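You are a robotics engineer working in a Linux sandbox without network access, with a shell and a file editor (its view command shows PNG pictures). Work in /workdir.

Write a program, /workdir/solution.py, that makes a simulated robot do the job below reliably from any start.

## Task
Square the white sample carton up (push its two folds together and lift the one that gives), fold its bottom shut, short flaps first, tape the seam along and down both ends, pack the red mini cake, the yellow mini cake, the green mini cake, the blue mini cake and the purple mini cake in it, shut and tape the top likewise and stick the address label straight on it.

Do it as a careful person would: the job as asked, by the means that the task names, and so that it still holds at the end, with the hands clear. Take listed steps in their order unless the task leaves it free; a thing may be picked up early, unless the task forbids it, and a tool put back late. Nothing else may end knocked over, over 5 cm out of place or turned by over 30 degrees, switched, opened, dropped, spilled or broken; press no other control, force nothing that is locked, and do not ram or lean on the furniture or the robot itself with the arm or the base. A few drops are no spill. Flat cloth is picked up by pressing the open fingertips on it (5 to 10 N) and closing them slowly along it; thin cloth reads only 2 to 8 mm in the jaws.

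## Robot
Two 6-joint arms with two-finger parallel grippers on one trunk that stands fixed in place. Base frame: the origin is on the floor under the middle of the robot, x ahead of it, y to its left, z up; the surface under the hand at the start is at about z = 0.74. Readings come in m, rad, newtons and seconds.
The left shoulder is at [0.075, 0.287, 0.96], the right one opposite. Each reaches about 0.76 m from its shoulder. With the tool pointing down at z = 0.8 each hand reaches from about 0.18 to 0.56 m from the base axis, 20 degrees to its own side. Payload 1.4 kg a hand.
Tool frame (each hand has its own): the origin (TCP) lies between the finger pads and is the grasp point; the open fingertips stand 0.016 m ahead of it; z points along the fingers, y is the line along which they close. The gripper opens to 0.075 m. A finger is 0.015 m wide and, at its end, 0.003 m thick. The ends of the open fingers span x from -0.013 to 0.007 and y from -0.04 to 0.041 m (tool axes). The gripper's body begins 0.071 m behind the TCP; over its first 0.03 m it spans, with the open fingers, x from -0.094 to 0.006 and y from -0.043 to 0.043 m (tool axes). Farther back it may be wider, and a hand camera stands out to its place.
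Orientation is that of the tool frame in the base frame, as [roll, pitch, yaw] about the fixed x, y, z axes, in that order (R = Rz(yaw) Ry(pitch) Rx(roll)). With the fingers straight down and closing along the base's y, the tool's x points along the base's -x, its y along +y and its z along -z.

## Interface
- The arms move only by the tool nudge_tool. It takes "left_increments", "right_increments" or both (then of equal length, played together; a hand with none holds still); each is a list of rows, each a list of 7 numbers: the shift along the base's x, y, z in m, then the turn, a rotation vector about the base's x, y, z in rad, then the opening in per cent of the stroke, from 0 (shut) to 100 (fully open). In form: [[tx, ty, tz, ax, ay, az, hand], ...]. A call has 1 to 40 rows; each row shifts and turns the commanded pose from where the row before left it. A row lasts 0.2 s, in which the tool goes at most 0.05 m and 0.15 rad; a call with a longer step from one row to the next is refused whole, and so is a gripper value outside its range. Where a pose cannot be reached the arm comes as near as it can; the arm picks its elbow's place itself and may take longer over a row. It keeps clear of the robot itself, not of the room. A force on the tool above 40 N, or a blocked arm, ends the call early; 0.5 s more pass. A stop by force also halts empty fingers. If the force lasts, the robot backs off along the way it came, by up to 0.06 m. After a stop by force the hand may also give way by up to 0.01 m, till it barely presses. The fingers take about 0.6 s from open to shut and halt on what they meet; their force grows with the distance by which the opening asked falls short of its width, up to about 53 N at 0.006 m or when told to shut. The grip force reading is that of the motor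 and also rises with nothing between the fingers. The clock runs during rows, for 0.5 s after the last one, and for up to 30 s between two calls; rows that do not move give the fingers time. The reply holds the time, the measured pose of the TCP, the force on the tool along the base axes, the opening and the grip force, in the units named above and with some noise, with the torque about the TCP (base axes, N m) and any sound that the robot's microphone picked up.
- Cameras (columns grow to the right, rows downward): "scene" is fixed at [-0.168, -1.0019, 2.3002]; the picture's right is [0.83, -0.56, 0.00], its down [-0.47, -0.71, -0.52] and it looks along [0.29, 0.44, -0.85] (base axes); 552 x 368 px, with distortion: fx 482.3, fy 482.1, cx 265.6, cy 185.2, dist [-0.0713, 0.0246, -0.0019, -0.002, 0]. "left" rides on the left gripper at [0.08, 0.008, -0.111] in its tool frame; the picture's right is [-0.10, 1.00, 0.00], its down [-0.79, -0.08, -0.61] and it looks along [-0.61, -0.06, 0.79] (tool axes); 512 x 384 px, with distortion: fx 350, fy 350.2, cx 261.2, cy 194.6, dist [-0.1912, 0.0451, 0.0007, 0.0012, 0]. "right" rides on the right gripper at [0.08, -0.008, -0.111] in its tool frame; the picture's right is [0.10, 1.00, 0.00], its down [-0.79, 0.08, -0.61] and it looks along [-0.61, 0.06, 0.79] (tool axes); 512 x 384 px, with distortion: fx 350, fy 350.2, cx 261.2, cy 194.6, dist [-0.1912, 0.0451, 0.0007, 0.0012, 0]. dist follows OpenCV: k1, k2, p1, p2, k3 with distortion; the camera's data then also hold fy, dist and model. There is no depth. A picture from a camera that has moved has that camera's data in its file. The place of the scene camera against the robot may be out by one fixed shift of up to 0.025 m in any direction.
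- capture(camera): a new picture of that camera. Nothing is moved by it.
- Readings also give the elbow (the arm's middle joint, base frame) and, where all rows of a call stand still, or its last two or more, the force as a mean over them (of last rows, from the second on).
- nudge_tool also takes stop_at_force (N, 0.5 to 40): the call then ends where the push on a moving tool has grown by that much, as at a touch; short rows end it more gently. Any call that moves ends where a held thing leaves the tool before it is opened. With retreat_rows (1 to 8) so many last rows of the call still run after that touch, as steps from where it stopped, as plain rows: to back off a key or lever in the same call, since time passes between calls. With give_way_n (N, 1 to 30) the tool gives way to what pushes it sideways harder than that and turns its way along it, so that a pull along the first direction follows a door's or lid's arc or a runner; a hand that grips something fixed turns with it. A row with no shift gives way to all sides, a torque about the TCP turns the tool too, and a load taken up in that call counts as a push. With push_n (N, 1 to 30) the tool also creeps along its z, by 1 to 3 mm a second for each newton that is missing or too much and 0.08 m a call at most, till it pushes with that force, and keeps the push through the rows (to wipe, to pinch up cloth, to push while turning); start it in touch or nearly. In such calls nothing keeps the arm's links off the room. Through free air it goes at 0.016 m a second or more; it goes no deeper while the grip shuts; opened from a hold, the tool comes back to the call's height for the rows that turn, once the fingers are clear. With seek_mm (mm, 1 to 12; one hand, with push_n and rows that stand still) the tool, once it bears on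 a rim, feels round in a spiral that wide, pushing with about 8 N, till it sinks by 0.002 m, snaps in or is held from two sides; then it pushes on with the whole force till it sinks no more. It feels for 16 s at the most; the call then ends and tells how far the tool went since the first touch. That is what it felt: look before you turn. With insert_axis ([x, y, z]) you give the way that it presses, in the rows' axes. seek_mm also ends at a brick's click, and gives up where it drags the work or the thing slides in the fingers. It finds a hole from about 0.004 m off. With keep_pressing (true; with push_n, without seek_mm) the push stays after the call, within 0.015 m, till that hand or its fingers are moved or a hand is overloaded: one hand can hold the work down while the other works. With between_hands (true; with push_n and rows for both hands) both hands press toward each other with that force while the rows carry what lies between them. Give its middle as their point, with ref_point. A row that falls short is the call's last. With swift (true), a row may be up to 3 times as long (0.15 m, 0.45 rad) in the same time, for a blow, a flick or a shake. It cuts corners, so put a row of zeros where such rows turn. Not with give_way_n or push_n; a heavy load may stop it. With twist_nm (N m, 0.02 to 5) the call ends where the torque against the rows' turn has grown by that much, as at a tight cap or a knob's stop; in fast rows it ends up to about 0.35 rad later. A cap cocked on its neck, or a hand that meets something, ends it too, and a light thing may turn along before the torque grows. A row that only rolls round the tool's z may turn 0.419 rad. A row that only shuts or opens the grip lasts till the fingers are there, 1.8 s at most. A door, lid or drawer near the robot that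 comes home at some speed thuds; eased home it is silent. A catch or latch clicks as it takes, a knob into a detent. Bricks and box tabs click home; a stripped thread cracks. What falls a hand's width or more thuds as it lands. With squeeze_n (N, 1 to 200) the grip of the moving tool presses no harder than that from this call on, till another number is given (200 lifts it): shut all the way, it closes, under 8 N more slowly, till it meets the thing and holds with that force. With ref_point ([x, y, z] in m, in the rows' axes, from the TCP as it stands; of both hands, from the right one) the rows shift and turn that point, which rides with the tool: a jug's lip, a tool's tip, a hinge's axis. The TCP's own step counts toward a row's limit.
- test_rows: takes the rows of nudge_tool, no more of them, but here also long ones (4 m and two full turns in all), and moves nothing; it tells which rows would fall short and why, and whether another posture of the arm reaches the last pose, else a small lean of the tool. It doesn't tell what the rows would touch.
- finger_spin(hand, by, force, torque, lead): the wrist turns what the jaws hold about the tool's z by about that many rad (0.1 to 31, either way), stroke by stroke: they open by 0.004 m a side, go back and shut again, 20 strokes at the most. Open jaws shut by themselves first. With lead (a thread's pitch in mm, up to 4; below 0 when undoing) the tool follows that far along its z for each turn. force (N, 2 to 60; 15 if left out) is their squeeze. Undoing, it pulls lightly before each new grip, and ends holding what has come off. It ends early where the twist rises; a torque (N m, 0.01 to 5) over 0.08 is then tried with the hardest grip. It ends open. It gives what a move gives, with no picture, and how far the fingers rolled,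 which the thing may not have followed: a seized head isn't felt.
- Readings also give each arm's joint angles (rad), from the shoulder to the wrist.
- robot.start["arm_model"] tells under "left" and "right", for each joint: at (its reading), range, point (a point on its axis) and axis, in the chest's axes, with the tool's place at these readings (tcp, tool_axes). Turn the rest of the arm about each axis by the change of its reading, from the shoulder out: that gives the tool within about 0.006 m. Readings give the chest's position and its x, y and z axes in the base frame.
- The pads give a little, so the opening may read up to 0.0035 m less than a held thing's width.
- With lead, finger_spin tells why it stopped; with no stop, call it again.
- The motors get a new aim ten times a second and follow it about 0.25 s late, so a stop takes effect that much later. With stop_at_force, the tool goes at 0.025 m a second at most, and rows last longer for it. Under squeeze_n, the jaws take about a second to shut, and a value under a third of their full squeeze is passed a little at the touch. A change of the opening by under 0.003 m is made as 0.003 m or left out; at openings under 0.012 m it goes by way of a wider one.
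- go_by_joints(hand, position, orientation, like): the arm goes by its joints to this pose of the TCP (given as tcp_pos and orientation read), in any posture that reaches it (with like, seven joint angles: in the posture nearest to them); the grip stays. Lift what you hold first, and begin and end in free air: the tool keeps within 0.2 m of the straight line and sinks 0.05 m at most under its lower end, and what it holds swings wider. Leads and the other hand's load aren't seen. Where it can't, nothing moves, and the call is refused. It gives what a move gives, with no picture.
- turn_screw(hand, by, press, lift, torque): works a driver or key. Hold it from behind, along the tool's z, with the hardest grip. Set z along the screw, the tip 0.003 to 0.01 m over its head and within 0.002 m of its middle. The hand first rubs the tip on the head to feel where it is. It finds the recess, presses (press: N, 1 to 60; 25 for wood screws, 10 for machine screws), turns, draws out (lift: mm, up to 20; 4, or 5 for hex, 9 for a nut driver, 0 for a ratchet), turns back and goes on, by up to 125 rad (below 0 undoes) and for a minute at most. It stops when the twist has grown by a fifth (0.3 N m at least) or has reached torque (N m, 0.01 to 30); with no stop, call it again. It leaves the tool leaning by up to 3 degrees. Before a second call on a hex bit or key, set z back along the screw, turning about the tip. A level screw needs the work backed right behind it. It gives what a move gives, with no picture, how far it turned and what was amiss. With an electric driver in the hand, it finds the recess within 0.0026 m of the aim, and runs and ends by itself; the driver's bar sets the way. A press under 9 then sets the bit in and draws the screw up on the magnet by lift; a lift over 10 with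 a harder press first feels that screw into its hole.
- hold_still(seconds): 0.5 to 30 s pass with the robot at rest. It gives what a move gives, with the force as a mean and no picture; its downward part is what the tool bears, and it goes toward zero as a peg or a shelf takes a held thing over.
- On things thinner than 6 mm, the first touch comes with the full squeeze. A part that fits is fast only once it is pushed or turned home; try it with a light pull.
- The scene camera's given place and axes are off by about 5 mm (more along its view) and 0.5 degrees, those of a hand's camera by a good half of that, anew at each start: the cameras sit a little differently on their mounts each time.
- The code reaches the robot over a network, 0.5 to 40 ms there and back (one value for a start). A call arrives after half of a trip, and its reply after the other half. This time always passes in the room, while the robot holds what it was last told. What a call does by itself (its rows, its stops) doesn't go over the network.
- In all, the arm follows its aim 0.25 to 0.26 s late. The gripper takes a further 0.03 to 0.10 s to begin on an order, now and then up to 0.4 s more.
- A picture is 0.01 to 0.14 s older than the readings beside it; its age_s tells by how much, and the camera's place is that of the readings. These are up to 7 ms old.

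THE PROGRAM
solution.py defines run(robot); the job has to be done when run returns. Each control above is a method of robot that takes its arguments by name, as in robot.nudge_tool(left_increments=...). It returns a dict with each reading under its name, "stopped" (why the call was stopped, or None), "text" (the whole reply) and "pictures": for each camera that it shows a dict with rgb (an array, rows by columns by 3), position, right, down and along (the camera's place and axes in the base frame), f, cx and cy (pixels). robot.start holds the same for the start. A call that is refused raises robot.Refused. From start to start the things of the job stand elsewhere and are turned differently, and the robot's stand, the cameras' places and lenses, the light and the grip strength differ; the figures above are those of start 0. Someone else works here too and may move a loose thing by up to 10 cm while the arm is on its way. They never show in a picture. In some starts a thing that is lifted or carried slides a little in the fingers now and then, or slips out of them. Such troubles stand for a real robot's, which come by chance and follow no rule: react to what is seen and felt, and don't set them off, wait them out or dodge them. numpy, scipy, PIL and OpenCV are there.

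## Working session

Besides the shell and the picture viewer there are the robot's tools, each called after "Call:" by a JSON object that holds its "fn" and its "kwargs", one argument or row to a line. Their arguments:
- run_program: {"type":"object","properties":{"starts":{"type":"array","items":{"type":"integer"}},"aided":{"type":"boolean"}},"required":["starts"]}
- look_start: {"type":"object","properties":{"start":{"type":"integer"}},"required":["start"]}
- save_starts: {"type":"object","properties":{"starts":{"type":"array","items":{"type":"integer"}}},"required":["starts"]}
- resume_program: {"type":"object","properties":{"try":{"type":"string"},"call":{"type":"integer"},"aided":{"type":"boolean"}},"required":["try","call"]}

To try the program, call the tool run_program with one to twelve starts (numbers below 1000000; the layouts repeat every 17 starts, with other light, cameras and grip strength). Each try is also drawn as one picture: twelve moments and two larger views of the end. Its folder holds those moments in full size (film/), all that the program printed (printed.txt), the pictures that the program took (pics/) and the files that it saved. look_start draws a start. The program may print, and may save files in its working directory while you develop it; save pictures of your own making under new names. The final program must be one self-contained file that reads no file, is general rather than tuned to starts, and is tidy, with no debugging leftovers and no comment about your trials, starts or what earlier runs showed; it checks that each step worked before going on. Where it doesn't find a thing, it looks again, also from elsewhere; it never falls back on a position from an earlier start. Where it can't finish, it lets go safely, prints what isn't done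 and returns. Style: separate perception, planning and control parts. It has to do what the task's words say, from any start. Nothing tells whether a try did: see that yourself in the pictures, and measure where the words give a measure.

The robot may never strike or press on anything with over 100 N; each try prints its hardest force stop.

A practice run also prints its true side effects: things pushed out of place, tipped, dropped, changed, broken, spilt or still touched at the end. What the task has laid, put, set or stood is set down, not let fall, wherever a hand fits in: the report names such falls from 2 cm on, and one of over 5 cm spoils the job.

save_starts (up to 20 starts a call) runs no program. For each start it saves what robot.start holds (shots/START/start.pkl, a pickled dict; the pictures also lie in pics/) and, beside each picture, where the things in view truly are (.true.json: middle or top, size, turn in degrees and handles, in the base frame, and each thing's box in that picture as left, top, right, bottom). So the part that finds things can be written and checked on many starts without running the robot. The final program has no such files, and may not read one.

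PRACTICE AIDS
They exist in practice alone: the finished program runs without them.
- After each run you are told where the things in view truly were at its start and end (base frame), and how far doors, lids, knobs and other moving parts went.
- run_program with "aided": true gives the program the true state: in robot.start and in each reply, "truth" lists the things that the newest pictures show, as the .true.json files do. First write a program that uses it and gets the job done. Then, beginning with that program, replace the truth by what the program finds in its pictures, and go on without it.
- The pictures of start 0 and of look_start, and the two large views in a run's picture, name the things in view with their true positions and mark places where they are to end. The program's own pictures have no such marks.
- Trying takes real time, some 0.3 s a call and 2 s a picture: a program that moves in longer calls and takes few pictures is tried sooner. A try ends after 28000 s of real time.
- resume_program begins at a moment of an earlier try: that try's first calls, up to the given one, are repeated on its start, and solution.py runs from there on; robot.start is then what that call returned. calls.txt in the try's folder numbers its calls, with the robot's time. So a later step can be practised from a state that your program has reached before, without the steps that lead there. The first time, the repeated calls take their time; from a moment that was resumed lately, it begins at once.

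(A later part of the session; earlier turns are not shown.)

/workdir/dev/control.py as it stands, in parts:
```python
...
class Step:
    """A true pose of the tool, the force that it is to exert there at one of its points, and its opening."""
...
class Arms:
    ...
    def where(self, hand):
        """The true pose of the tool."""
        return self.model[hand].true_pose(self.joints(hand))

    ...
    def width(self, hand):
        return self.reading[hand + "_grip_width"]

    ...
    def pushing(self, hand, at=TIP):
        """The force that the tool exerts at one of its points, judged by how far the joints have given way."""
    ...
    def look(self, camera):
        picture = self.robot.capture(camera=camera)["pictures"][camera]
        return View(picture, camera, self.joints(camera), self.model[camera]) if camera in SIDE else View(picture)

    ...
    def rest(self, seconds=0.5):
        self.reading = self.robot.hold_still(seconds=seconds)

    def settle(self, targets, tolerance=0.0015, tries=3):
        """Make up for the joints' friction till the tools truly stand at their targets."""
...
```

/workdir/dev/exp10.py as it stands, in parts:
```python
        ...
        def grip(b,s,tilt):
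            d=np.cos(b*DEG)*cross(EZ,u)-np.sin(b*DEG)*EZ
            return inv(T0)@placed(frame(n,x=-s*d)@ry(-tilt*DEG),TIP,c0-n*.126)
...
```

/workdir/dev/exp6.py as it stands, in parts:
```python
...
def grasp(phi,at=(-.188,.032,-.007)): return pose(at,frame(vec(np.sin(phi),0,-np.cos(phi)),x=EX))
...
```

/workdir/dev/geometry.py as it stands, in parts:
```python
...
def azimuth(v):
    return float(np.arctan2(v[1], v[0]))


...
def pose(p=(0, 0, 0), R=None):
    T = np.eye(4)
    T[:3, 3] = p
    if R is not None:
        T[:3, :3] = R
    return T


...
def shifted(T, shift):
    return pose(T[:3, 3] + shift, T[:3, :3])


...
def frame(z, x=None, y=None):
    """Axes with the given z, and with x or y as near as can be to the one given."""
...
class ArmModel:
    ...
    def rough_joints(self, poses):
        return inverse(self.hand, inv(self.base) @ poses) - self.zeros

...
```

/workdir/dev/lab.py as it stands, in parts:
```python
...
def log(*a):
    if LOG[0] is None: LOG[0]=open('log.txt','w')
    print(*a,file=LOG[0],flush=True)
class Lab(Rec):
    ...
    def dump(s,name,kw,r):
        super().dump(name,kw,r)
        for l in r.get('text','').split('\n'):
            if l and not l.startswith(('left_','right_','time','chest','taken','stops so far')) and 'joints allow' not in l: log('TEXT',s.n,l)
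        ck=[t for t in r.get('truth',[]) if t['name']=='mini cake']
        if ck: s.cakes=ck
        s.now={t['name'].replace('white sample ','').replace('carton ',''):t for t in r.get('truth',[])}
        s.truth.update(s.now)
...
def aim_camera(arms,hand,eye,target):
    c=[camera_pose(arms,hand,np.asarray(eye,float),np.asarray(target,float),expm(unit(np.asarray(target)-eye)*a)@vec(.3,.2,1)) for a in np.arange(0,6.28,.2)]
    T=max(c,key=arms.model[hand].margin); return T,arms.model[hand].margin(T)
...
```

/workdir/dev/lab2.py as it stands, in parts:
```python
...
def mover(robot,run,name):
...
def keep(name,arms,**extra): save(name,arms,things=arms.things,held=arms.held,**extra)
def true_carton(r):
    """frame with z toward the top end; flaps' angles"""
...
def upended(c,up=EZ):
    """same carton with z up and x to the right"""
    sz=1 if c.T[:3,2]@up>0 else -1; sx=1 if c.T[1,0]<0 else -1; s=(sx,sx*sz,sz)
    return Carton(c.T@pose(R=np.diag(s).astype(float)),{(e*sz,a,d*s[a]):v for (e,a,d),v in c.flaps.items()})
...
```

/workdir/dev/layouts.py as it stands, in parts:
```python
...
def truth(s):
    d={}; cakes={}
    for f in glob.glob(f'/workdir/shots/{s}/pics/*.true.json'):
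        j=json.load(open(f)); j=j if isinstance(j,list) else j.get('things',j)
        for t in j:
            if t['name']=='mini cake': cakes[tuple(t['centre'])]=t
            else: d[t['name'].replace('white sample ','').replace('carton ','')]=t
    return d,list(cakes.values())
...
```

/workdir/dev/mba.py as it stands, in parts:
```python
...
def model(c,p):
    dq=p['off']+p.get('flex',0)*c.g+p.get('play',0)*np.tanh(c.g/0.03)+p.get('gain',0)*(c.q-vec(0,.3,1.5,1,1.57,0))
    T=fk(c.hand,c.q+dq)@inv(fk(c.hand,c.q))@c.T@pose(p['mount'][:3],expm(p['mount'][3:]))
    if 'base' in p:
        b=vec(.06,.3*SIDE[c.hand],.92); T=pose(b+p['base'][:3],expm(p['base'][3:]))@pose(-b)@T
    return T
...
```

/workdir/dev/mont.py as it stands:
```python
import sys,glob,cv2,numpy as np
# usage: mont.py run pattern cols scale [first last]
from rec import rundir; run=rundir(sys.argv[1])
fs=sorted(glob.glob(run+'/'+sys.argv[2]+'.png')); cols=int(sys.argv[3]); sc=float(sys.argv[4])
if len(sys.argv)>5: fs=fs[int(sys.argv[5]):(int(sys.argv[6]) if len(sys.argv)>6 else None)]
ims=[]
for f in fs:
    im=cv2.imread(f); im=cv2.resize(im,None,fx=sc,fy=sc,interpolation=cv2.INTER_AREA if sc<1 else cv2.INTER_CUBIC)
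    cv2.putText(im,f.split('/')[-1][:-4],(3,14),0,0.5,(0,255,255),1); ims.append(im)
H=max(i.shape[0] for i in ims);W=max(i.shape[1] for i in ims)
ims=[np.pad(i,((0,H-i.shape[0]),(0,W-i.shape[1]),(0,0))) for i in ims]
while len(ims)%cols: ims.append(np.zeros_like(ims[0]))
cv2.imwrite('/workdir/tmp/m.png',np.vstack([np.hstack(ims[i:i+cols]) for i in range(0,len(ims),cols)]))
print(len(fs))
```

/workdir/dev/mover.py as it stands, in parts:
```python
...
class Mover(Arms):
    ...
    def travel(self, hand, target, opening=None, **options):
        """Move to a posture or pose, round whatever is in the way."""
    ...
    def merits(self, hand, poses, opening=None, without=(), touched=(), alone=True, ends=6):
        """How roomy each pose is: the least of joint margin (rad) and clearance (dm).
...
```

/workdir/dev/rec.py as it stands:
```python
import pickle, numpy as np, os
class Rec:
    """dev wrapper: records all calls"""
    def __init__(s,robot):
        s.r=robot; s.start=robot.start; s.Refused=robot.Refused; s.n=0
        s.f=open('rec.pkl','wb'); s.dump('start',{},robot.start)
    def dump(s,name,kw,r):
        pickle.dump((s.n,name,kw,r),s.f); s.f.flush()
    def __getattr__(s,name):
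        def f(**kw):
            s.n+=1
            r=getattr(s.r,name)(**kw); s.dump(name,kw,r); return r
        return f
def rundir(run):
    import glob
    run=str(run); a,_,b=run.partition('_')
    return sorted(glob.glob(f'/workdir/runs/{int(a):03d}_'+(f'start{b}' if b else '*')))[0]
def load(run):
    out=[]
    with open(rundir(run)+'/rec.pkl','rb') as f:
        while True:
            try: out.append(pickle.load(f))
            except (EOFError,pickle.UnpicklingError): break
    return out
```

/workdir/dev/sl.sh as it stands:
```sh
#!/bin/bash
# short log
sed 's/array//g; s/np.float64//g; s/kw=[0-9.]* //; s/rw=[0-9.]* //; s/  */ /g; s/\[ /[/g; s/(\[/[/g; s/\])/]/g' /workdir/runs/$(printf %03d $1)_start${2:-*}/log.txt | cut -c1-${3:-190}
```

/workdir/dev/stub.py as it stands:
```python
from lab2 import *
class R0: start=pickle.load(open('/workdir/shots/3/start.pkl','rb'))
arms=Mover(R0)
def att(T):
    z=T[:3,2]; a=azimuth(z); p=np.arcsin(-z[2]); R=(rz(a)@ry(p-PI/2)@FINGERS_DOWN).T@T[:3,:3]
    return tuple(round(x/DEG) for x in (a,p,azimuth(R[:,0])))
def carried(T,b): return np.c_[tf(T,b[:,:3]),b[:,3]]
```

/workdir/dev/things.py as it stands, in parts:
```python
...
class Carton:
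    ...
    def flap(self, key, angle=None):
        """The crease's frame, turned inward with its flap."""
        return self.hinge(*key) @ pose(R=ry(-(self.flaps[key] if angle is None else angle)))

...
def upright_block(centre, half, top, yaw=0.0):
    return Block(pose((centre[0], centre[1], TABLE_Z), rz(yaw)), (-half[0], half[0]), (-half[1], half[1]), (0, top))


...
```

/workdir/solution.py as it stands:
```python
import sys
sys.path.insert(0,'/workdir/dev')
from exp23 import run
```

View /workdir/tmp/m.png

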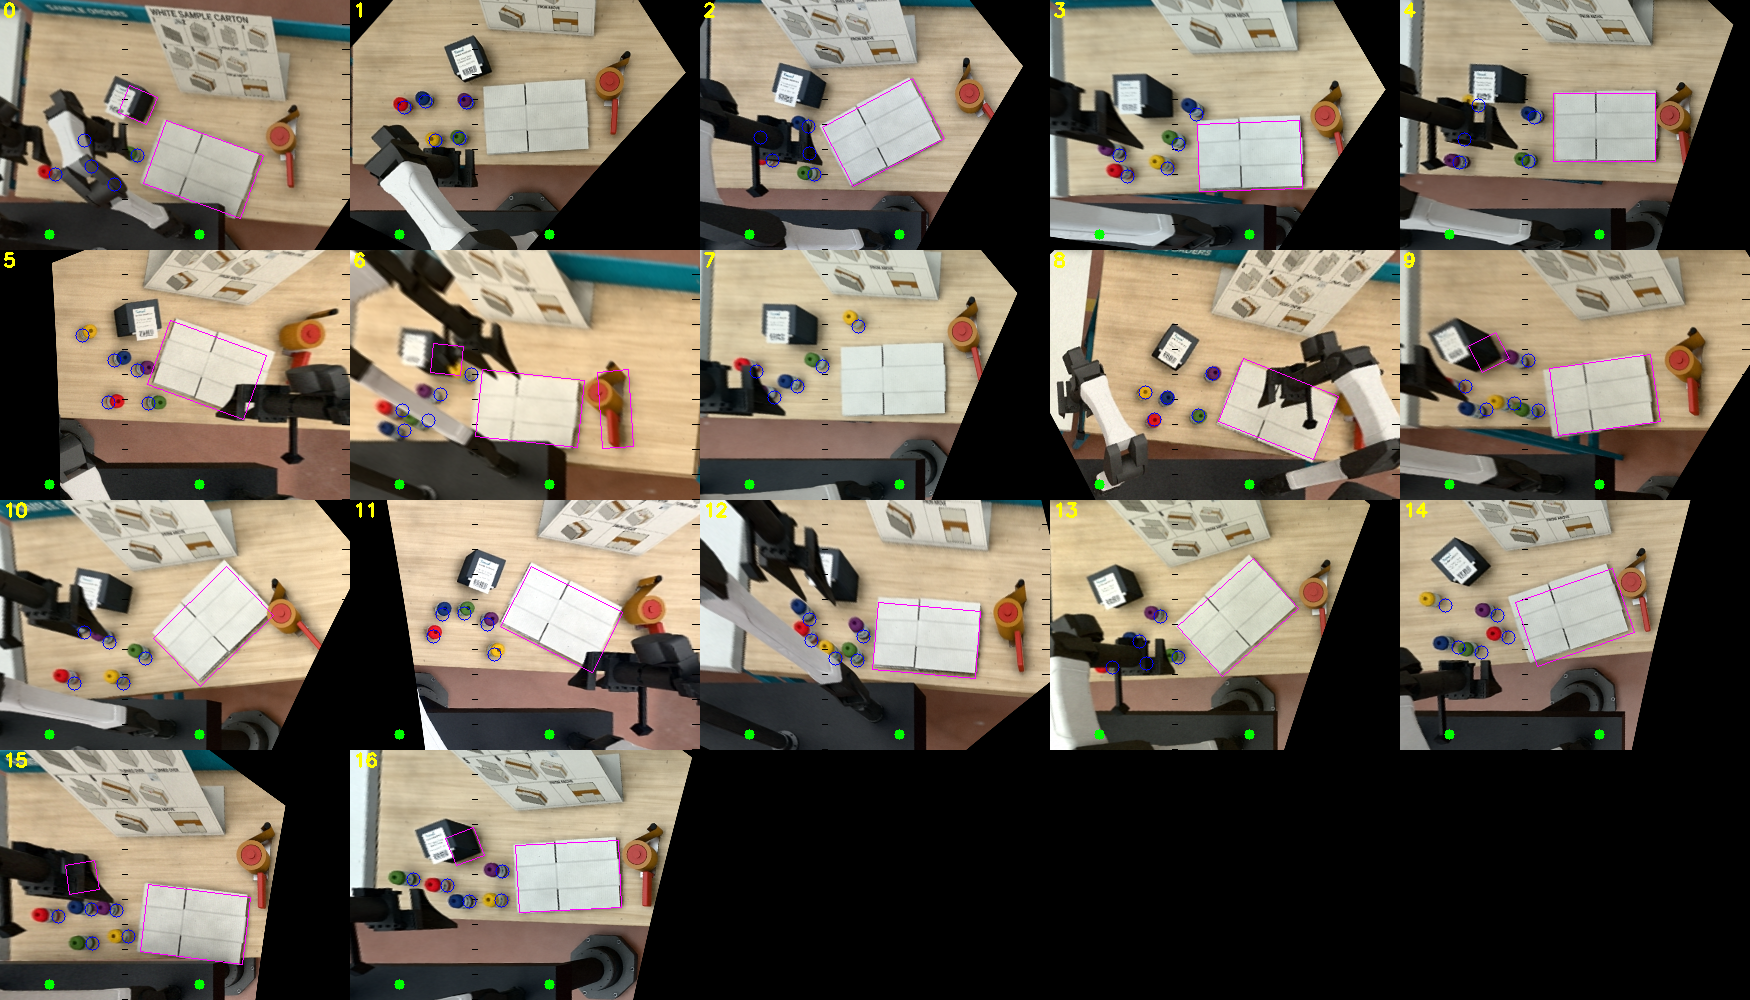

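```bash
cd /workdir/dev; cat > gunr.py <<'EOF'
from stub import *
from exp6 import grasp
m=arms.model['right']
for phi in (10,18,25,35):
  H=grasp(phi*DEG)
  for x,y in ((.36,-.56),(.44,-.62),(.53,-.62),(.55,-.66),(.47,-.68)):
    out=[]
    for yaw in (-20,-10,0,10,20,30,40,50,60):
        G=pose((x,y,.769),rz(yaw*DEG))@pose((.1415,-.0505,0))
        q=m.rough_joints(np.array([G@H,shifted(G@H,.08*EZ)])); M=np.minimum(q-JOINT_LOW,JOINT_HIGH-q); M[:,2]=np.minimum(M[:,2],.6*(q[:,2]-ELBOW_STRAIGHT-.2))
        out.append('%5.2f/%d'%(M.min(),M.min(0).argmin()+1))
    print(phi,x,y,' '.join(out))
EOF
python gunr.py
```

```text
10 0.36 -0.56 -0.52/6 -0.30/6 -0.10/6  0.10/6  0.28/6  0.46/6  0.57/4  0.48/4  0.40/4
10 0.44 -0.62 -0.59/6 -0.38/6 -0.18/6  0.02/6  0.20/6  0.33/3  0.16/3 -0.36/3 -0.46/3
10 0.53 -0.62 -0.74/6 -0.53/6 -0.32/6 -0.13/6  0.03/3 -0.41/3 -0.52/3 -0.66/3 -0.85/3
10 0.55 -0.66 -0.70/6 -0.50/6 -0.30/6 -0.40/3 -0.51/3 -0.63/3 -0.84/3 -1.04/3 -1.24/3
10 0.47 -0.68 -0.55/6 -0.35/6 -0.15/6  0.04/6 -0.35/3 -0.46/3 -0.57/3 -0.74/3 -0.92/3
18 0.36 -0.56 -0.50/6 -0.27/6 -0.06/6  0.15/6  0.34/6  0.51/6  0.56/4  0.43/4  0.31/4
18 0.44 -0.62 -0.58/6 -0.36/6 -0.15/6  0.05/6  0.24/6  0.36/3  0.15/3 -0.39/3 -0.51/3
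18 0.53 -0.62 -0.73/6 -0.52/6 -0.31/6 -0.11/6  0.09/6 -0.37/3 -0.51/3 -0.68/3 -0.91/3
18 0.55 -0.66 -0.70/6 -0.49/6 -0.28/6 -0.08/6 -0.44/3 -0.58/3 -0.82/3 -1.07/3 -1.32/3
18 0.47 -0.68 -0.55/6 -0.34/6 -0.13/6  0.07/6  0.01/3 -0.44/3 -0.58/3 -0.80/3 -1.02/3
25 0.36 -0.56 -0.49/6 -0.25/6 -0.03/6  0.18/6  0.38/6  0.56/6  0.53/4  0.38/4  0.21/4
25 0.44 -0.62 -0.58/6 -0.36/6 -0.14/6  0.07/6  0.27/6  0.37/3  0.13/3 -0.42/3 -0.56/3
25 0.53 -0.62 -0.73/6 -0.52/6 -0.31/6 -0.10/6  0.10/6 -0.34/3 -0.50/3 -0.70/3 -0.98/3
25 0.55 -0.66 -0.70/6 -0.49/6 -0.28/6 -0.08/6 -0.39/3 -0.55/3 -0.81/3 -1.10/3 -1.39/3
25 0.47 -0.68 -0.55/6 -0.33/6 -0.12/6  0.08/6  0.11/3 -0.43/3 -0.60/3 -0.86/3 -1.12/3
35 0.36 -0.56 -0.49/6 -0.24/6 -0.00/6  0.22/6  0.44/6  0.64/6  0.48/4  0.27/4  0.05/4
35 0.44 -0.62 -0.59/6 -0.37/6 -0.14/6  0.08/6  0.30/6  0.38/3  0.07/3 -0.47/3 -0.65/3
35 0.53 -0.62 -0.75/6 -0.54/6 -0.32/6 -0.11/6  0.11/6  0.02/3 -0.50/3 -0.75/3 -1.08/3
35 0.55 -0.66 -0.72/6 -0.51/6 -0.30/6 -0.08/6 -0.33/3 -0.52/3 -0.81/3 -1.16/3 -1.51/3
35 0.47 -0.68 -0.56/6 -0.35/6 -0.13/6  0.09/6  0.20/3 -0.43/3 -0.63/3 -0.95/3 -1.26/3
```

```bash
cd /workdir/dev
python - <<'EOF'
from lab2 import *
for run in ('6_3','6_11','6_15','6_10'):
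    d={}
    for _,_,_,x in load(run)[:53]:
        for t in x.get('truth',[]): d[t['name']]=t
    for k in ('address label','label feeder','red tape gun'): print(run,{a:b for a,b in d[k].items() if a!='box'})
print(d['mini cake'])
print(d.keys())
EOF
cat > exp24.py <<'EOF'
from lab2 import *
def run(robot):
    r,arms,_=mover(robot,'6_3','survey'); views=[]
    t=r.truth['address label']; p=vec(*t['centre'])
    for eye in ((-.16,0,.10),(-.1,.14,.03),(-.03,0,.2),(-.17,.05,.0)):
        T,m=aim_camera(arms,'left',p+eye,p-.02*EX)
        try: arms.travel('left',T); arms.rest(); views.append(arms.look('left'))
        except Failure as e: log(eye,e)
    p=vec(.33,.03,.76); T,m=aim_camera(arms,'left',p+(-.05,.05,.2),p); arms.travel('left',T); arms.rest(); views.append(arms.look('left'))
    pickle.dump(views,open('views.pkl','wb'))
EOF
sed -i 's/from exp[0-9]* /from exp24 /' ../solution.py; python dry.py exp24 6_3 51; cat ../tmp/dry/log.txt
```

```text
6_3 {'name': 'address label', 'centre': [0.537, 0.071, 0.815], 'size': [0.076, 0.114, 0.0], 'yaw': -88.0, 'tilt': 0, 'foot_top_z': [0.814, 0.816]}
6_3 {'name': 'label feeder', 'centre': [0.563, 0.072, 0.777], 'size': [0.12, 0.118, 0.075], 'yaw': -88.0, 'tilt': 0, 'foot_top_z': [0.74, 0.815]}
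6_3 {'name': 'red tape gun', 'centre': [0.459, -0.624, 0.769], 'size': [0.307, 0.125, 0.058], 'yaw': 12.0, 'tilt': 0, 'foot_top_z': [0.74, 0.798], 'handles': [[0.372, -0.661, 0.769]]}
6_11 {'name': 'address label', 'centre': [0.657, 0.004, 0.815], 'size': [0.076, 0.114, 0.0], 'yaw': -111.0, 'tilt': 0, 'foot_top_z': [0.814, 0.816]}
6_11 {'name': 'label feeder', 'centre': [0.681, -0.005, 0.777], 'size': [0.12, 0.118, 0.075], 'yaw': -111.0, 'tilt': 0, 'foot_top_z': [0.74, 0.815]}
6_11 {'name': 'red tape gun', 'centre': [0.506, -0.674, 0.769], 'size': [0.307, 0.125, 0.058], 'yaw': 17.0, 'tilt': 0, 'foot_top_z': [0.74, 0.798], 'handles': [[0.422, -0.719, 0.769]]}
6_15 {'name': 'address label', 'centre': [0.463, 0.167, 0.815], 'size': [0.076, 0.114, 0.0], 'yaw': -81.0, 'tilt': 0, 'foot_top_z': [0.814, 0.816]}
6_15 {'name': 'label feeder', 'centre': [0.489, 0.171, 0.777], 'size': [0.12, 0.118, 0.075], 'yaw': -81.0, 'tilt': 0, 'foot_top_z': [0.74, 0.815]}
6_15 {'name': 'red tape gun', 'centre': [0.51, -0.54, 0.769], 'size': [0.307, 0.125, 0.058], 'yaw': 1.0, 'tilt': 0, 'foot_top_z': [0.74, 0.798], 'handles': [[0.416, -0.559, 0.769]]}
6_10 {'name': 'address label', 'centre': [0.558, 0.041, 0.815], 'size': [0.076, 0.114, 0.0], 'yaw': -101.0, 'tilt': 0, 'foot_top_z': [0.814, 0.816]}
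6_10 {'name': 'label feeder', 'centre': [0.584, 0.036, 0.777], 'size': [0.12, 0.118, 0.075], 'yaw': -101.0, 'tilt': 0, 'foot_top_z': [0.74, 0.815]}
6_10 {'name': 'red tape gun', 'centre': [0.478, -0.684, 0.769], 'size': [0.307, 0.125, 0.058], 'yaw': 41.0, 'tilt': 0, 'foot_top_z': [0.74, 0.798], 'handles': [[0.419, -0.759, 0.769]]}
{'name': 'mini cake', 'centre': [0.428, 0.062, 0.76], 'size': [0.055, 0.055, 0.04], 'yaw': -34.0, 'tilt': 0, 'foot_top_z': [0.74, 0.78]}
dict_keys(['white sample carton', 'mini cake', 'white sample carton inside', 'address label', 'white sample carton left bottom flap', 'white sample carton left wall', 'white sample carton front bottom flap', 'white sample carton left top flap', 'white sample carton front top flap', 'white sample carton back wall', 'white sample carton back bottom flap', 'white sample carton back top flap', 'white sample carton right bottom flap', 'label feeder', 'red tape gun'])
dry ok, 24 s
(-0.108, 0.064, 70, -0.5, -4) 293 box [-0.001  0.001  0.   ] -83 [ 0. -0.  1.] [90, 90] roller [-0.126  0.062  0.116] push [-1.8 -7.3 -7.8] bias [ 0.015 -0.034  0.   ] rip
(-0.112, 0.064, 45, -0.5, -2) 294 box [-0.001  0.001  0.   ] -83 [ 0. -0.  1.] [90, 90] roller [-0.113  0.029  0.119] push [ -5.9 -36.2 -29.4] bias [ 0.017 -0.052  0.   ] rip
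(-0.138, 0.066, 35, -0.5, 0) 295 box [-0.001  0.001  0.   ] -83 [ 0. -0.  1.] [90, 90] roller [-0.118  0.014  0.143] push [  4.  -28.1 -62.2] bias [ 0.006 -0.061 -0.046] rip
(-0.139, 0.058, 30, -0.5, 0) 296 box [-0.001  0.001  0.   ] -83 [ 0. -0.  1.] [90, 90] roller [-0.132  0.01   0.094] push [  6.4 -18.6 -69.5] bias [ 0.002 -0.067 -0.068] rip
(-0.137, 0.042, 28, 0, -0.5) 297 box [-0.001  0.001  0.   ] -83 [ 0. -0.  1.] [90, 90] roller [-0.134  0.004  0.055] push [  8.4 -20.  -72.6] bias [ 0.002 -0.07  -0.075] rip
(-0.136, 0.022, 28, 0, -0.7) 299 box [-0.001  0.001  0.   ] -83 [ 0. -0.  1.] [90, 90] roller [-0.136  0.001  0.025] push [  9.5 -22.5 -74.3] bias [ 0.003 -0.072 -0.077] rip
(-0.136, 0.002, 28, 0, -0.7) 300 box [-0.001  0.001  0.   ] -83 [ 0. -0.  1.] [90, 90] roller [-0.136 -0.     0.003] push [  9.9 -23.  -75.1] bias [ 0.003 -0.072 -0.077] rip
(-0.136, -0.014, 28, 0, -0.7) 302 box [-0.001  0.001  0.   ] -83 [ 0. -0.  1.] [90, 90] roller [-0.135 -0.001 -0.014] push [ 10.1 -23.3 -75.6] bias [ 0.004 -0.073 -0.078] rip
ck down 303
(-0.136, -0.014, 40, 0, -0.7) 304 box [-0.001  0.001  0.   ] -83 [ 0. -0.  1.] [90, 90] roller [-0.133 -0.004 -0.019] push [  3.4 -53.3 -67. ] bias [ 0.004 -0.071 -0.074] rip
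(-0.136, -0.014, 46, 0, -0.7) 305 box [-0.001  0.001  0.   ] -83 [ 0. -0.  1.] [90, 90] roller [-0.134 -0.004 -0.019] push [ -1.9 -54.4 -50.4] bias [ 0.004 -0.07  -0.071] rip
(-0.136, -0.014, 52, 0, -0.7) 306 box [-0.001  0.001  0.   ] -83 [ 0. -0.  1.] [90, 90] roller [-0.136 -0.003 -0.019] push [ -3.6 -37.9 -32.8] bias [ 0.004 -0.069 -0.068] rip
(-0.136, -0.014, 58, 0, -0.7) 307 box [-0.001  0.001  0.   ] -83 [ 0. -0.  1.] [90, 90] roller [-0.139 -0.002 -0.017] push [ -3.2 -21.4 -22.6] bias [ 0.004 -0.068 -0.066] rip
(-0.166, -0.014, 40, 0, 0) 309 box [-0.001  0.001  0.   ] -83 [ 0. -0.  1.] [90, 90] roller [-0.158  0.003  0.   ] push [  6.4 -46.2 -71.6] bias [ 0.004 -0.071 -0.075] rip
(-0.176, 0.092, 70, 0, 0) 312 box [-0.001  0.001  0.   ] -83 [ 0. -0.  1.] [90, 90] roller [-0.181 -0.001  0.087] push [ -2.6  -4.  -17.5] bias [ 0.004 -0.071 -0.075] rip
(0, 0.132, 100, 0, 0) 314 box [-0.001  0.001  0.   ] -83 [ 0. -0.  1.] [90, 90] roller [-0.002  0.007  0.141] push [  4.4 -13.3  -2.6] bias [ 0.004 -0.071 -0.075] rip
ck cut 316
```

Call:
{"fn": "resume_program", "kwargs": {
  "try": "006_start3",
  "call": 51,
  "aided": true
}}

```text
start 3: the program ran to its end; ended at 69 s after 15 calls; force stops 0; side effects: none; picture: runs/041_start3/film.png
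truly, at the start (base frame, m): white sample carton middle [0.372, -0.214, 0.742], turned -88.0 degrees; mini cake middle [0.294, 0.19, 0.76], turned 18.0 degrees; white sample carton inside top [0.327, -0.216, 0.828], turned -88.0 degrees; mini cake middle [0.327, 0.031, 0.76], turned -106.0 degrees; mini cake middle [0.42, -0.016, 0.76], turned -171.0 degrees; mini cake middle [0.541, -0.087, 0.76], turned 9.0 degrees; mini cake middle [0.376, 0.221, 0.76], turned -108.0 degrees; address label middle [0.537, 0.071, 0.815], turned -88.0 degrees; white sample carton left bottom flap middle [0.28, -0.183, 0.749], turned to 0.0 degrees (shut 90.0, open 0.0); white sample carton left wall middle [0.37, -0.179, 0.749], turned to 2.0 degrees (shut 90.0, open 0.0); white sample carton front bottom flap middle [0.278, -0.218, 0.742], turned to 0.0 degrees (shut 90.0, open 0.0); white sample carton left top flap middle [0.46, -0.175, 0.749], turned to 0.0 degrees (shut 90.0, open 0.0); white sample carton front top flap middle [0.465, -0.21, 0.742], turned to 0.0 degrees (shut 90.0, open 0.0); white sample carton back bottom flap middle [0.285, -0.388, 0.752], turned to 0.0 degrees (shut 90.0, open 0.0); white sample carton back wall middle [0.379, -0.384, 0.752], turned to 178.0 degrees (shut 90.0, open 0.0); white sample carton right bottom flap middle [0.29, -0.423, 0.745], turned to -0.0 degrees (shut 90.0, open 0.0)
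truly, at the end (base frame, m): white sample carton middle [0.372, -0.214, 0.742], turned -88.0 degrees; mini cake middle [0.294, 0.19, 0.76], turned 18.0 degrees; mini cake middle [0.327, 0.031, 0.76], turned -106.0 degrees; mini cake middle [0.42, -0.016, 0.76], turned -171.0 degrees; mini cake middle [0.541, -0.087, 0.76], turned 9.0 degrees; mini cake middle [0.376, 0.221, 0.76], turned -108.0 degrees; address label middle [0.537, 0.071, 0.815], turned -88.0 degrees; white sample carton left bottom flap middle [0.28, -0.183, 0.749], turned to 0.0 degrees (shut 90.0, open 0.0); white sample carton left wall middle [0.37, -0.179, 0.749], turned to 2.0 degrees (shut 90.0, open 0.0); label feeder middle [0.563, 0.072, 0.777], turned -88.0 degrees; white sample carton left top flap middle [0.46, -0.175, 0.749], turned to 0.0 degrees (shut 90.0, open 0.0); white sample carton front bottom flap middle [0.278, -0.218, 0.742], turned to 0.0 degrees (shut 90.0, open 0.0); white sample carton front top flap middle [0.465, -0.21, 0.742], turned to 0.0 degrees (shut 90.0, open 0.0); white sample carton back bottom flap middle [0.285, -0.388, 0.752], turned to 0.0 degrees (shut 90.0, open 0.0); white sample carton right bottom flap middle [0.29, -0.423, 0.745], turned to -0.0 degrees (shut 90.0, open 0.0); white sample carton back wall middle [0.379, -0.384, 0.752], turned to 178.0 degrees (shut 90.0, open 0.0)
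truly, parts that move: white sample carton left bottom flap turns from 90 (shut) to 0 (open) degrees: 0 at the start, 0 to 0 on the way, 0 at the end; white sample carton left wall turns from 90 (shut) to 0 (open) degrees: 2 at the start, 2 to 2 on the way, 2 at the end; white sample carton front bottom flap turns from 90 (shut) to 0 (open) degrees: 0 at the start, 0 to 0 on the way, 0 at the end; white sample carton left top flap turns from 90 (shut) to 0 (open) degrees: 0 at the start, 0 to 0 on the way, 0 at the end; white sample carton front top flap turns from 90 (shut) to 0 (open) degrees: 0 at the start, 0 to 0 on the way, 0 at the end; white sample carton back bottom flap turns from 90 (shut) to 0 (open) degrees: 0 at the start, 0 to 0 on the way, 0 at the end; white sample carton back wall turns from 90 (shut) to 0 (open) degrees: 178 at the start, 178 to 178 on the way, 178 at the end; white sample carton right bottom flap turns from 90 (shut) to 0 (open) degrees: -0 at the start, -0 to -0 on the way, -0 at the end
```

```bash
cd /workdir/dev; python mont.py 41 'pics/*left' 3 1 -5
```

```text
5
```

View /workdir/tmp/m.png

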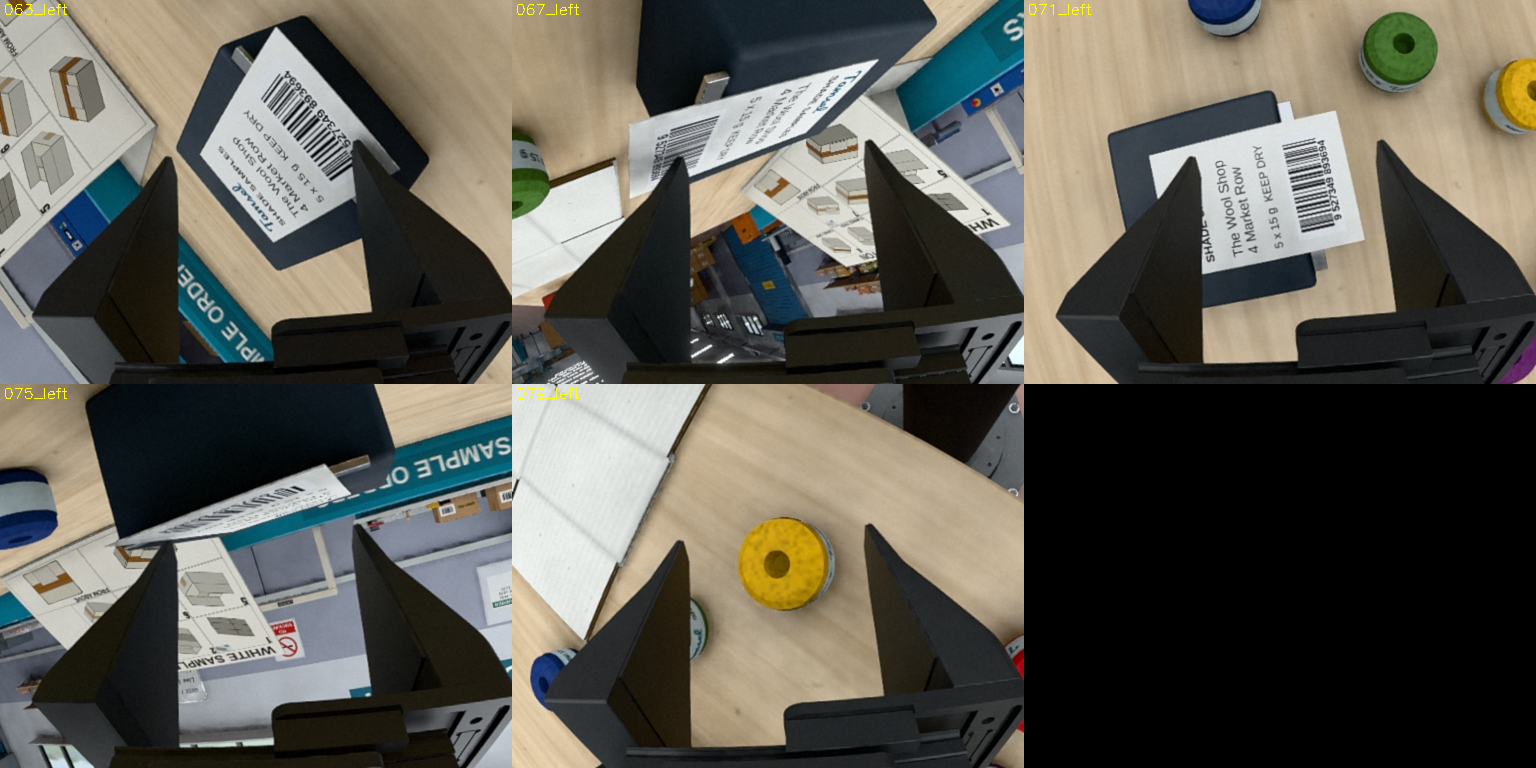

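```bash
cd /workdir/dev; cat > exp25.py <<'EOF'
from exp21 import *
def run(robot):
    r,arms,_=mover(robot,'40_3','cut'); views=[]; arms.look('scene'); c=arms.things['carton']=upended(true_carton(r))
    G=pose((.43,-.60,.769),rz(28*DEG))@pose((.1415,-.0505,0)); T=G@H
    arms.travel('right',shifted(T,.08*EZ),speed=.15,turn=.5); arms.go('right',Step(T,-2*EZ,RP/2),speed=.04)
    arms.model['right'].load=(0.0,vec(0,0,0)); arms.held['right']=np.zeros((0,4)); arms.grip('right',.05); arms.go('right',shifted(T,.08*EZ)); arms.look('scene'); log('gun',r.now.get('red tape gun'))
    arms.things['gun']=[upright_block((.43,-.6),(.155,.063),.06,28*DEG)]
    keep('gundown',arms)
    t=r.truth['address label']; L=pose(t['centre'],rz((t['yaw']+90)*DEG))
    C=np.array([pose((-.057+.001,0,0),frame(rz(a*DEG)@vec(np.cos(p*DEG),0,-np.sin(p*DEG)),y=f*EZ)) for p in (20,) for a in (0,) for f in (1,-1)])
    m=arms.merits('left',L@C,.03,('feeder',)); log(m); g=C[m.argmax()]; P=L@g
    def see(tag,cam='scene'):
        views.append(arms.look(cam)); t=r.now.get('address label',{}); W=arms.where('left')@inv(g)
        log(tag,r.n,'true',t.get('centre'),t.get('yaw'),t.get('tilt'),t.get('foot_top_z'),t.get('size'),'pred',W[:3,3],azimuth(W[:3,0])/DEG-90,'w',arms.width('left'),arms.pushing('left').round(1))
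    arms.travel('left',shifted(P,-.04*L[:3,0]),.035); see('near','left')
    arms.go('left',P,speed=.04); arms.settle({'left':P}); see('at','left')
    arms.grip('left',0,5); see('shut','left')
    arms.go('left',shifted(P,.015*EZ-.005*L[:3,0]),speed=.02); see('up','left')
    arms.go('left',shifted(P,.05*EZ-.03*L[:3,0]),speed=.03); see('up2','left')
    arms.go('left',shifted(P,.14*EZ-.06*L[:3,0]),speed=.06); see('up3','left'); see('up3')
    keep('label',arms,g=g)
    def wield(x,z,pitch): return c.T@pose((x,0,Z+z),ry(pitch*DEG))@pose((.057,0,0))@g
    arms.travel('left',wield(-.07,.07,0),speed=.12,turn=.4); see('over','left')
    T,m=aim_camera(arms,'right',c.at(.12,-.16,.17),c.at(-.02,0,.07)); arms.travel('right',T,0); see('side','right')
    for z,p in ((.04,15),(.025,15),(.012,12)):
        arms.go('left',wield(-.07,z,p),speed=.03); see((z,p),'right')
    see('laid','left'); keep('laid',arms,g=g)
    arms.grip('left',.012); see('open','right'); arms.go('left',wield(-.11,.015,12),speed=.03); see('away','right'); see('away','left')
    keep('free',arms,g=g)
    pickle.dump(views,open('views.pkl','wb'))
EOF
sed -i 's/from exp[0-9]* /from exp25 /' ../solution.py; rm ../tmp/dry/log.txt; python dry.py exp25 40_3 316; head -3 ../tmp/dry/log.txt
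```

```text
ck gundown 322
ck label 336
ck laid 347
ck free 352
dry ok, 43 s
gun {'name': 'red tape gun', 'centre': [0.409, -0.321, 1.14], 'size': [0.307, 0.125, 0.058], 'yaw': 94.0, 'tilt': 90, 'foot_top_z': [0.978, 1.302], 'handles': [[0.409, -0.321, 1.235]]}
ck gundown 322
[0.199 0.224]
```

Call:
{"fn": "resume_program", "kwargs": {
  "try": "040_start3",
  "call": 316,
  "aided": true
}}

```text
start 3: the program ran to its end; ended at 418 s after 36 calls; force stops 0; side effects: so label is still touched; so carton back bottom is still touched; picture: runs/042_start3/film.png
truly, at the start (base frame, m): white sample carton middle [0.372, -0.214, 0.742], turned -88.0 degrees; mini cake middle [0.294, 0.19, 0.76], turned 18.0 degrees; white sample carton inside top [0.327, -0.216, 0.828], turned -88.0 degrees; mini cake middle [0.327, 0.031, 0.76], turned -106.0 degrees; mini cake middle [0.42, -0.016, 0.76], turned -171.0 degrees; mini cake middle [0.541, -0.087, 0.76], turned 9.0 degrees; mini cake middle [0.376, 0.221, 0.76], turned -108.0 degrees; address label middle [0.537, 0.071, 0.815], turned -88.0 degrees; white sample carton left bottom flap middle [0.28, -0.183, 0.749], turned to 0.0 degrees (shut 90.0, open 0.0); white sample carton left wall middle [0.37, -0.179, 0.749], turned to 2.0 degrees (shut 90.0, open 0.0); white sample carton front bottom flap middle [0.278, -0.218, 0.742], turned to 0.0 degrees (shut 90.0, open 0.0); white sample carton left top flap middle [0.46, -0.175, 0.749], turned to 0.0 degrees (shut 90.0, open 0.0); white sample carton front top flap middle [0.465, -0.21, 0.742], turned to 0.0 degrees (shut 90.0, open 0.0); white sample carton back bottom flap middle [0.285, -0.388, 0.752], turned to 0.0 degrees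 (shut 90.0, open 0.0); white sample carton back wall middle [0.379, -0.384, 0.752], turned to 178.0 degrees (shut 90.0, open 0.0); white sample carton right bottom flap middle [0.29, -0.423, 0.745], turned to -0.0 degrees (shut 90.0, open 0.0)
truly, at the end (base frame, m): white sample carton middle [0.303, -0.237, 0.876], turned -80.0 degrees; mini cake middle [0.294, 0.19, 0.76], turned 18.0 degrees; white sample carton inside top [0.389, -0.223, 0.921], turned -80.0 degrees; mini cake middle [0.327, 0.031, 0.76], turned -106.0 degrees; mini cake middle [0.541, -0.087, 0.76], turned 9.0 degrees; mini cake middle [0.376, 0.221, 0.76], turned -108.0 degrees; address label middle [0.392, -0.201, 0.935], turned -170.0 degrees; white sample carton left bottom flap middle [0.375, -0.149, 0.922], turned to 91.3 degrees (shut 90.0, open 0.0); white sample carton left wall middle [0.369, -0.106, 0.876], turned to 87.7 degrees (shut 90.0, open 0.0); white sample carton back bottom flap middle [0.433, -0.222, 0.927], turned to 90.2 degrees (shut 90.0, open 0.0); white sample carton right bottom flap middle [0.404, -0.304, 0.922], turned to 91.5 degrees (shut 90.0, open 0.0); white sample carton front bottom flap middle [0.346, -0.23, 0.927], turned to 90.3 degrees (shut 90.0, open 0.0); white sample carton back wall middle [0.475, -0.215, 0.876], turned to 92.3 degrees (shut 90.0, open 0.0); white sample carton right wall middle [0.41, -0.347, 0.876], turned to 87.7 degrees (shut 90.0, open 0.0); white sample carton left top flap middle [0.369, -0.107, 0.787], turned to 1.1 degrees (shut 90.0, open 0.0); white sample carton front top flap middle [0.304, -0.237, 0.783], turned to 0.5 degrees (shut 90.0, open 0.0)
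truly, parts that move: white sample carton left bottom flap turns from 90 (shut) to 0 (open) degrees: 0 at the start, 0 to 91.4 on the way, 91.3 at the end; white sample carton left wall turns from 90 (shut) to 0 (open) degrees: 2 at the start, 2 to 87.7 on the way, 87.7 at the end; white sample carton front bottom flap turns from 90 (shut) to 0 (open) degrees: 0 at the start, 0 to 90.3 on the way, 90.3 at the end; white sample carton left top flap turns from 90 (shut) to 0 (open) degrees: 0 at the start, 0 to 1.1 on the way, 1.1 at the end; white sample carton front top flap turns from 90 (shut) to 0 (open) degrees: 0 at the start, 0 to 0.5 on the way, 0.5 at the end; white sample carton back bottom flap turns from 90 (shut) to 0 (open) degrees: 0 at the start, 0 to 90.3 on the way, 90.2 at the end; white sample carton back wall turns from 90 (shut) to 0 (open) degrees: 178 at the start, 92.3 to 178 on the way, 92.3 at the end; white sample carton right bottom flap turns from 90 (shut) to 0 (open) degrees: -0 at the start, -0 to 91.6 on the way, 91.5 at the end
ck gundown 322
ck label 336
ck laid 347
ck free 352
```

```bash
cd /workdir/dev; ./sl.sh 42 3 200; ls ../runs/042_start3/pics | grep png | tail -18 | tr '\n' ' '; python mont.py 42 'pics/*t' 5 .7 -14
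```

```text
gun {'name': 'red tape gun', 'centre': [0.431, -0.604, 0.769], 'size': [0.307, 0.125, 0.058], 'yaw': 28.0, 'tilt': 0, 'foot_top_z': [0.74, 0.798], 'handles': [[0.356, -0.663, 0.769]]}
ck gundown 322
[0.199 0.224]
near 324 true [0.537, 0.071, 0.815] -88.0 0 [0.814, 0.816] [0.076, 0.114, 0.0] pred [0.499 0.07 0.817] -88.03472176642607 w 0.0367 [-2.1 0.6 0.9]
at 327 true [0.537, 0.071, 0.815] -88.0 0 [0.814, 0.816] [0.076, 0.114, 0.0] pred [0.538 0.071 0.816] -87.91683457650764 w 0.0367 [0.8 -0.4 -0.8]
shut 329 true [0.538, 0.071, 0.821] -87.0 0 [0.815, 0.827] [0.076, 0.114, 0.0] pred [0.539 0.07 0.825] -88.150634510612 w 0.0003 [2.6 -0.9 -2.2]
up 331 true [0.536, 0.073, 0.824] -87.0 6 [0.815, 0.832] [0.076, 0.114, 0.0] pred [0.536 0.071 0.83 ] -88.04403640847617 w 0.0003 [-4.8 1.3 1.7]
up2 333 true [0.505, 0.073, 0.84] -87.0 29 [0.815, 0.866] [0.076, 0.114, 0.0] pred [0.509 0.071 0.862] -88.24992961783391 w 0.0003 [-4.8 1.5 1.8]
up3 335 true [0.471, 0.074, 0.923] -87.0 34 [0.893, 0.953] [0.076, 0.114, 0.0] pred [0.477 0.071 0.948] -88.39643214529069 w 0.0003 [-4.2 1.4 1.7]
up3 336 true [0.471, 0.074, 0.923] -87.0 34 [0.893, 0.953] [0.076, 0.114, 0.0] pred [0.477 0.071 0.948] -88.39643214529069 w 0.0003 [-4.2 1.4 1.7]
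ck label 336
over 338 true [0.395, -0.23, 0.977] -171.0 34 [0.948, 1.006] [0.076, 0.114, 0.0] pred [0.396 -0.24 1.002] -171.82586991766175 w 0.0003 [-0.1 -1.1 -0.5]
side 340 true [0.395, -0.23, 0.976] -171.0 35 [0.947, 1.006] [0.076, 0.114, 0.0] pred [0.396 -0.24 1.002] -171.82586991766175 w 0.0003 [-0.1 -1.1 -0.5]
(0.04, 15) 342 true [0.398, -0.229, 0.952] -171.0 25 [0.929, 0.976] [0.076, 0.114, 0.0] pred [0.396 -0.237 0.959] -172.20632951625169 w 0.0003 [0.3 -2.5 -1.7]
(0.025, 15) 344 true [0.4, -0.233, 0.948] -171.0 19 [0.928, 0.968] [0.076, 0.114, 0.0] pred [0.398 -0.239 0.95 ] -172.16874604096847 w 0.0003 [0.3 -2.9 -2. ]
(0.012, 12) 346 true [0.4, -0.234, 0.939] -171.0 2 [0.928, 0.95] [0.076, 0.114, 0.0] pred [0.398 -0.239 0.934] -171.69005185633597 w 0.0003 [-0.1 -1.9 -0.8]
laid 347 true [0.4, -0.234, 0.939] -171.0 2 [0.928, 0.95] [0.076, 0.114, 0.0] pred [0.398 -0.239 0.934] -171.69005185633597 w 0.0003 [-0.1 -1.9 -0.8]
ck laid 347
open 349 true [0.4, -0.233, 0.938] -171.0 2 [0.929, 0.947] [0.076, 0.114, 0.0] pred [0.398 -0.24 0.936] -171.7854424634124 w 0.0123 [-0.1 -1.5 -0.9]
away 351 true [0.392, -0.201, 0.935] -170.0 7 [0.929, 0.941] [0.076, 0.114, 0.0] pred [0.391 -0.205 0.932] -172.28096468466305 w 0.0123 [-0.2 1.3 0. ]
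away 352 true [0.392, -0.201, 0.935] -170.0 7 [0.929, 0.941] [0.076, 0.114, 0.0] pred [0.391 -0.205 0.932] -172.28096468466305 w 0.0123 [-0.2 1.3 0. ]
ck free 352
373_scene.png 378_scene.png 380_left.png 383_left.png 385_left.png 387_left.png 389_left.png 391_left.png 392_scene.png 394_left.png 396_right.png 398_right.png 400_right.png 402_right.png 403_left.png 405_right.png 407_right.png 408_left.png 14
```

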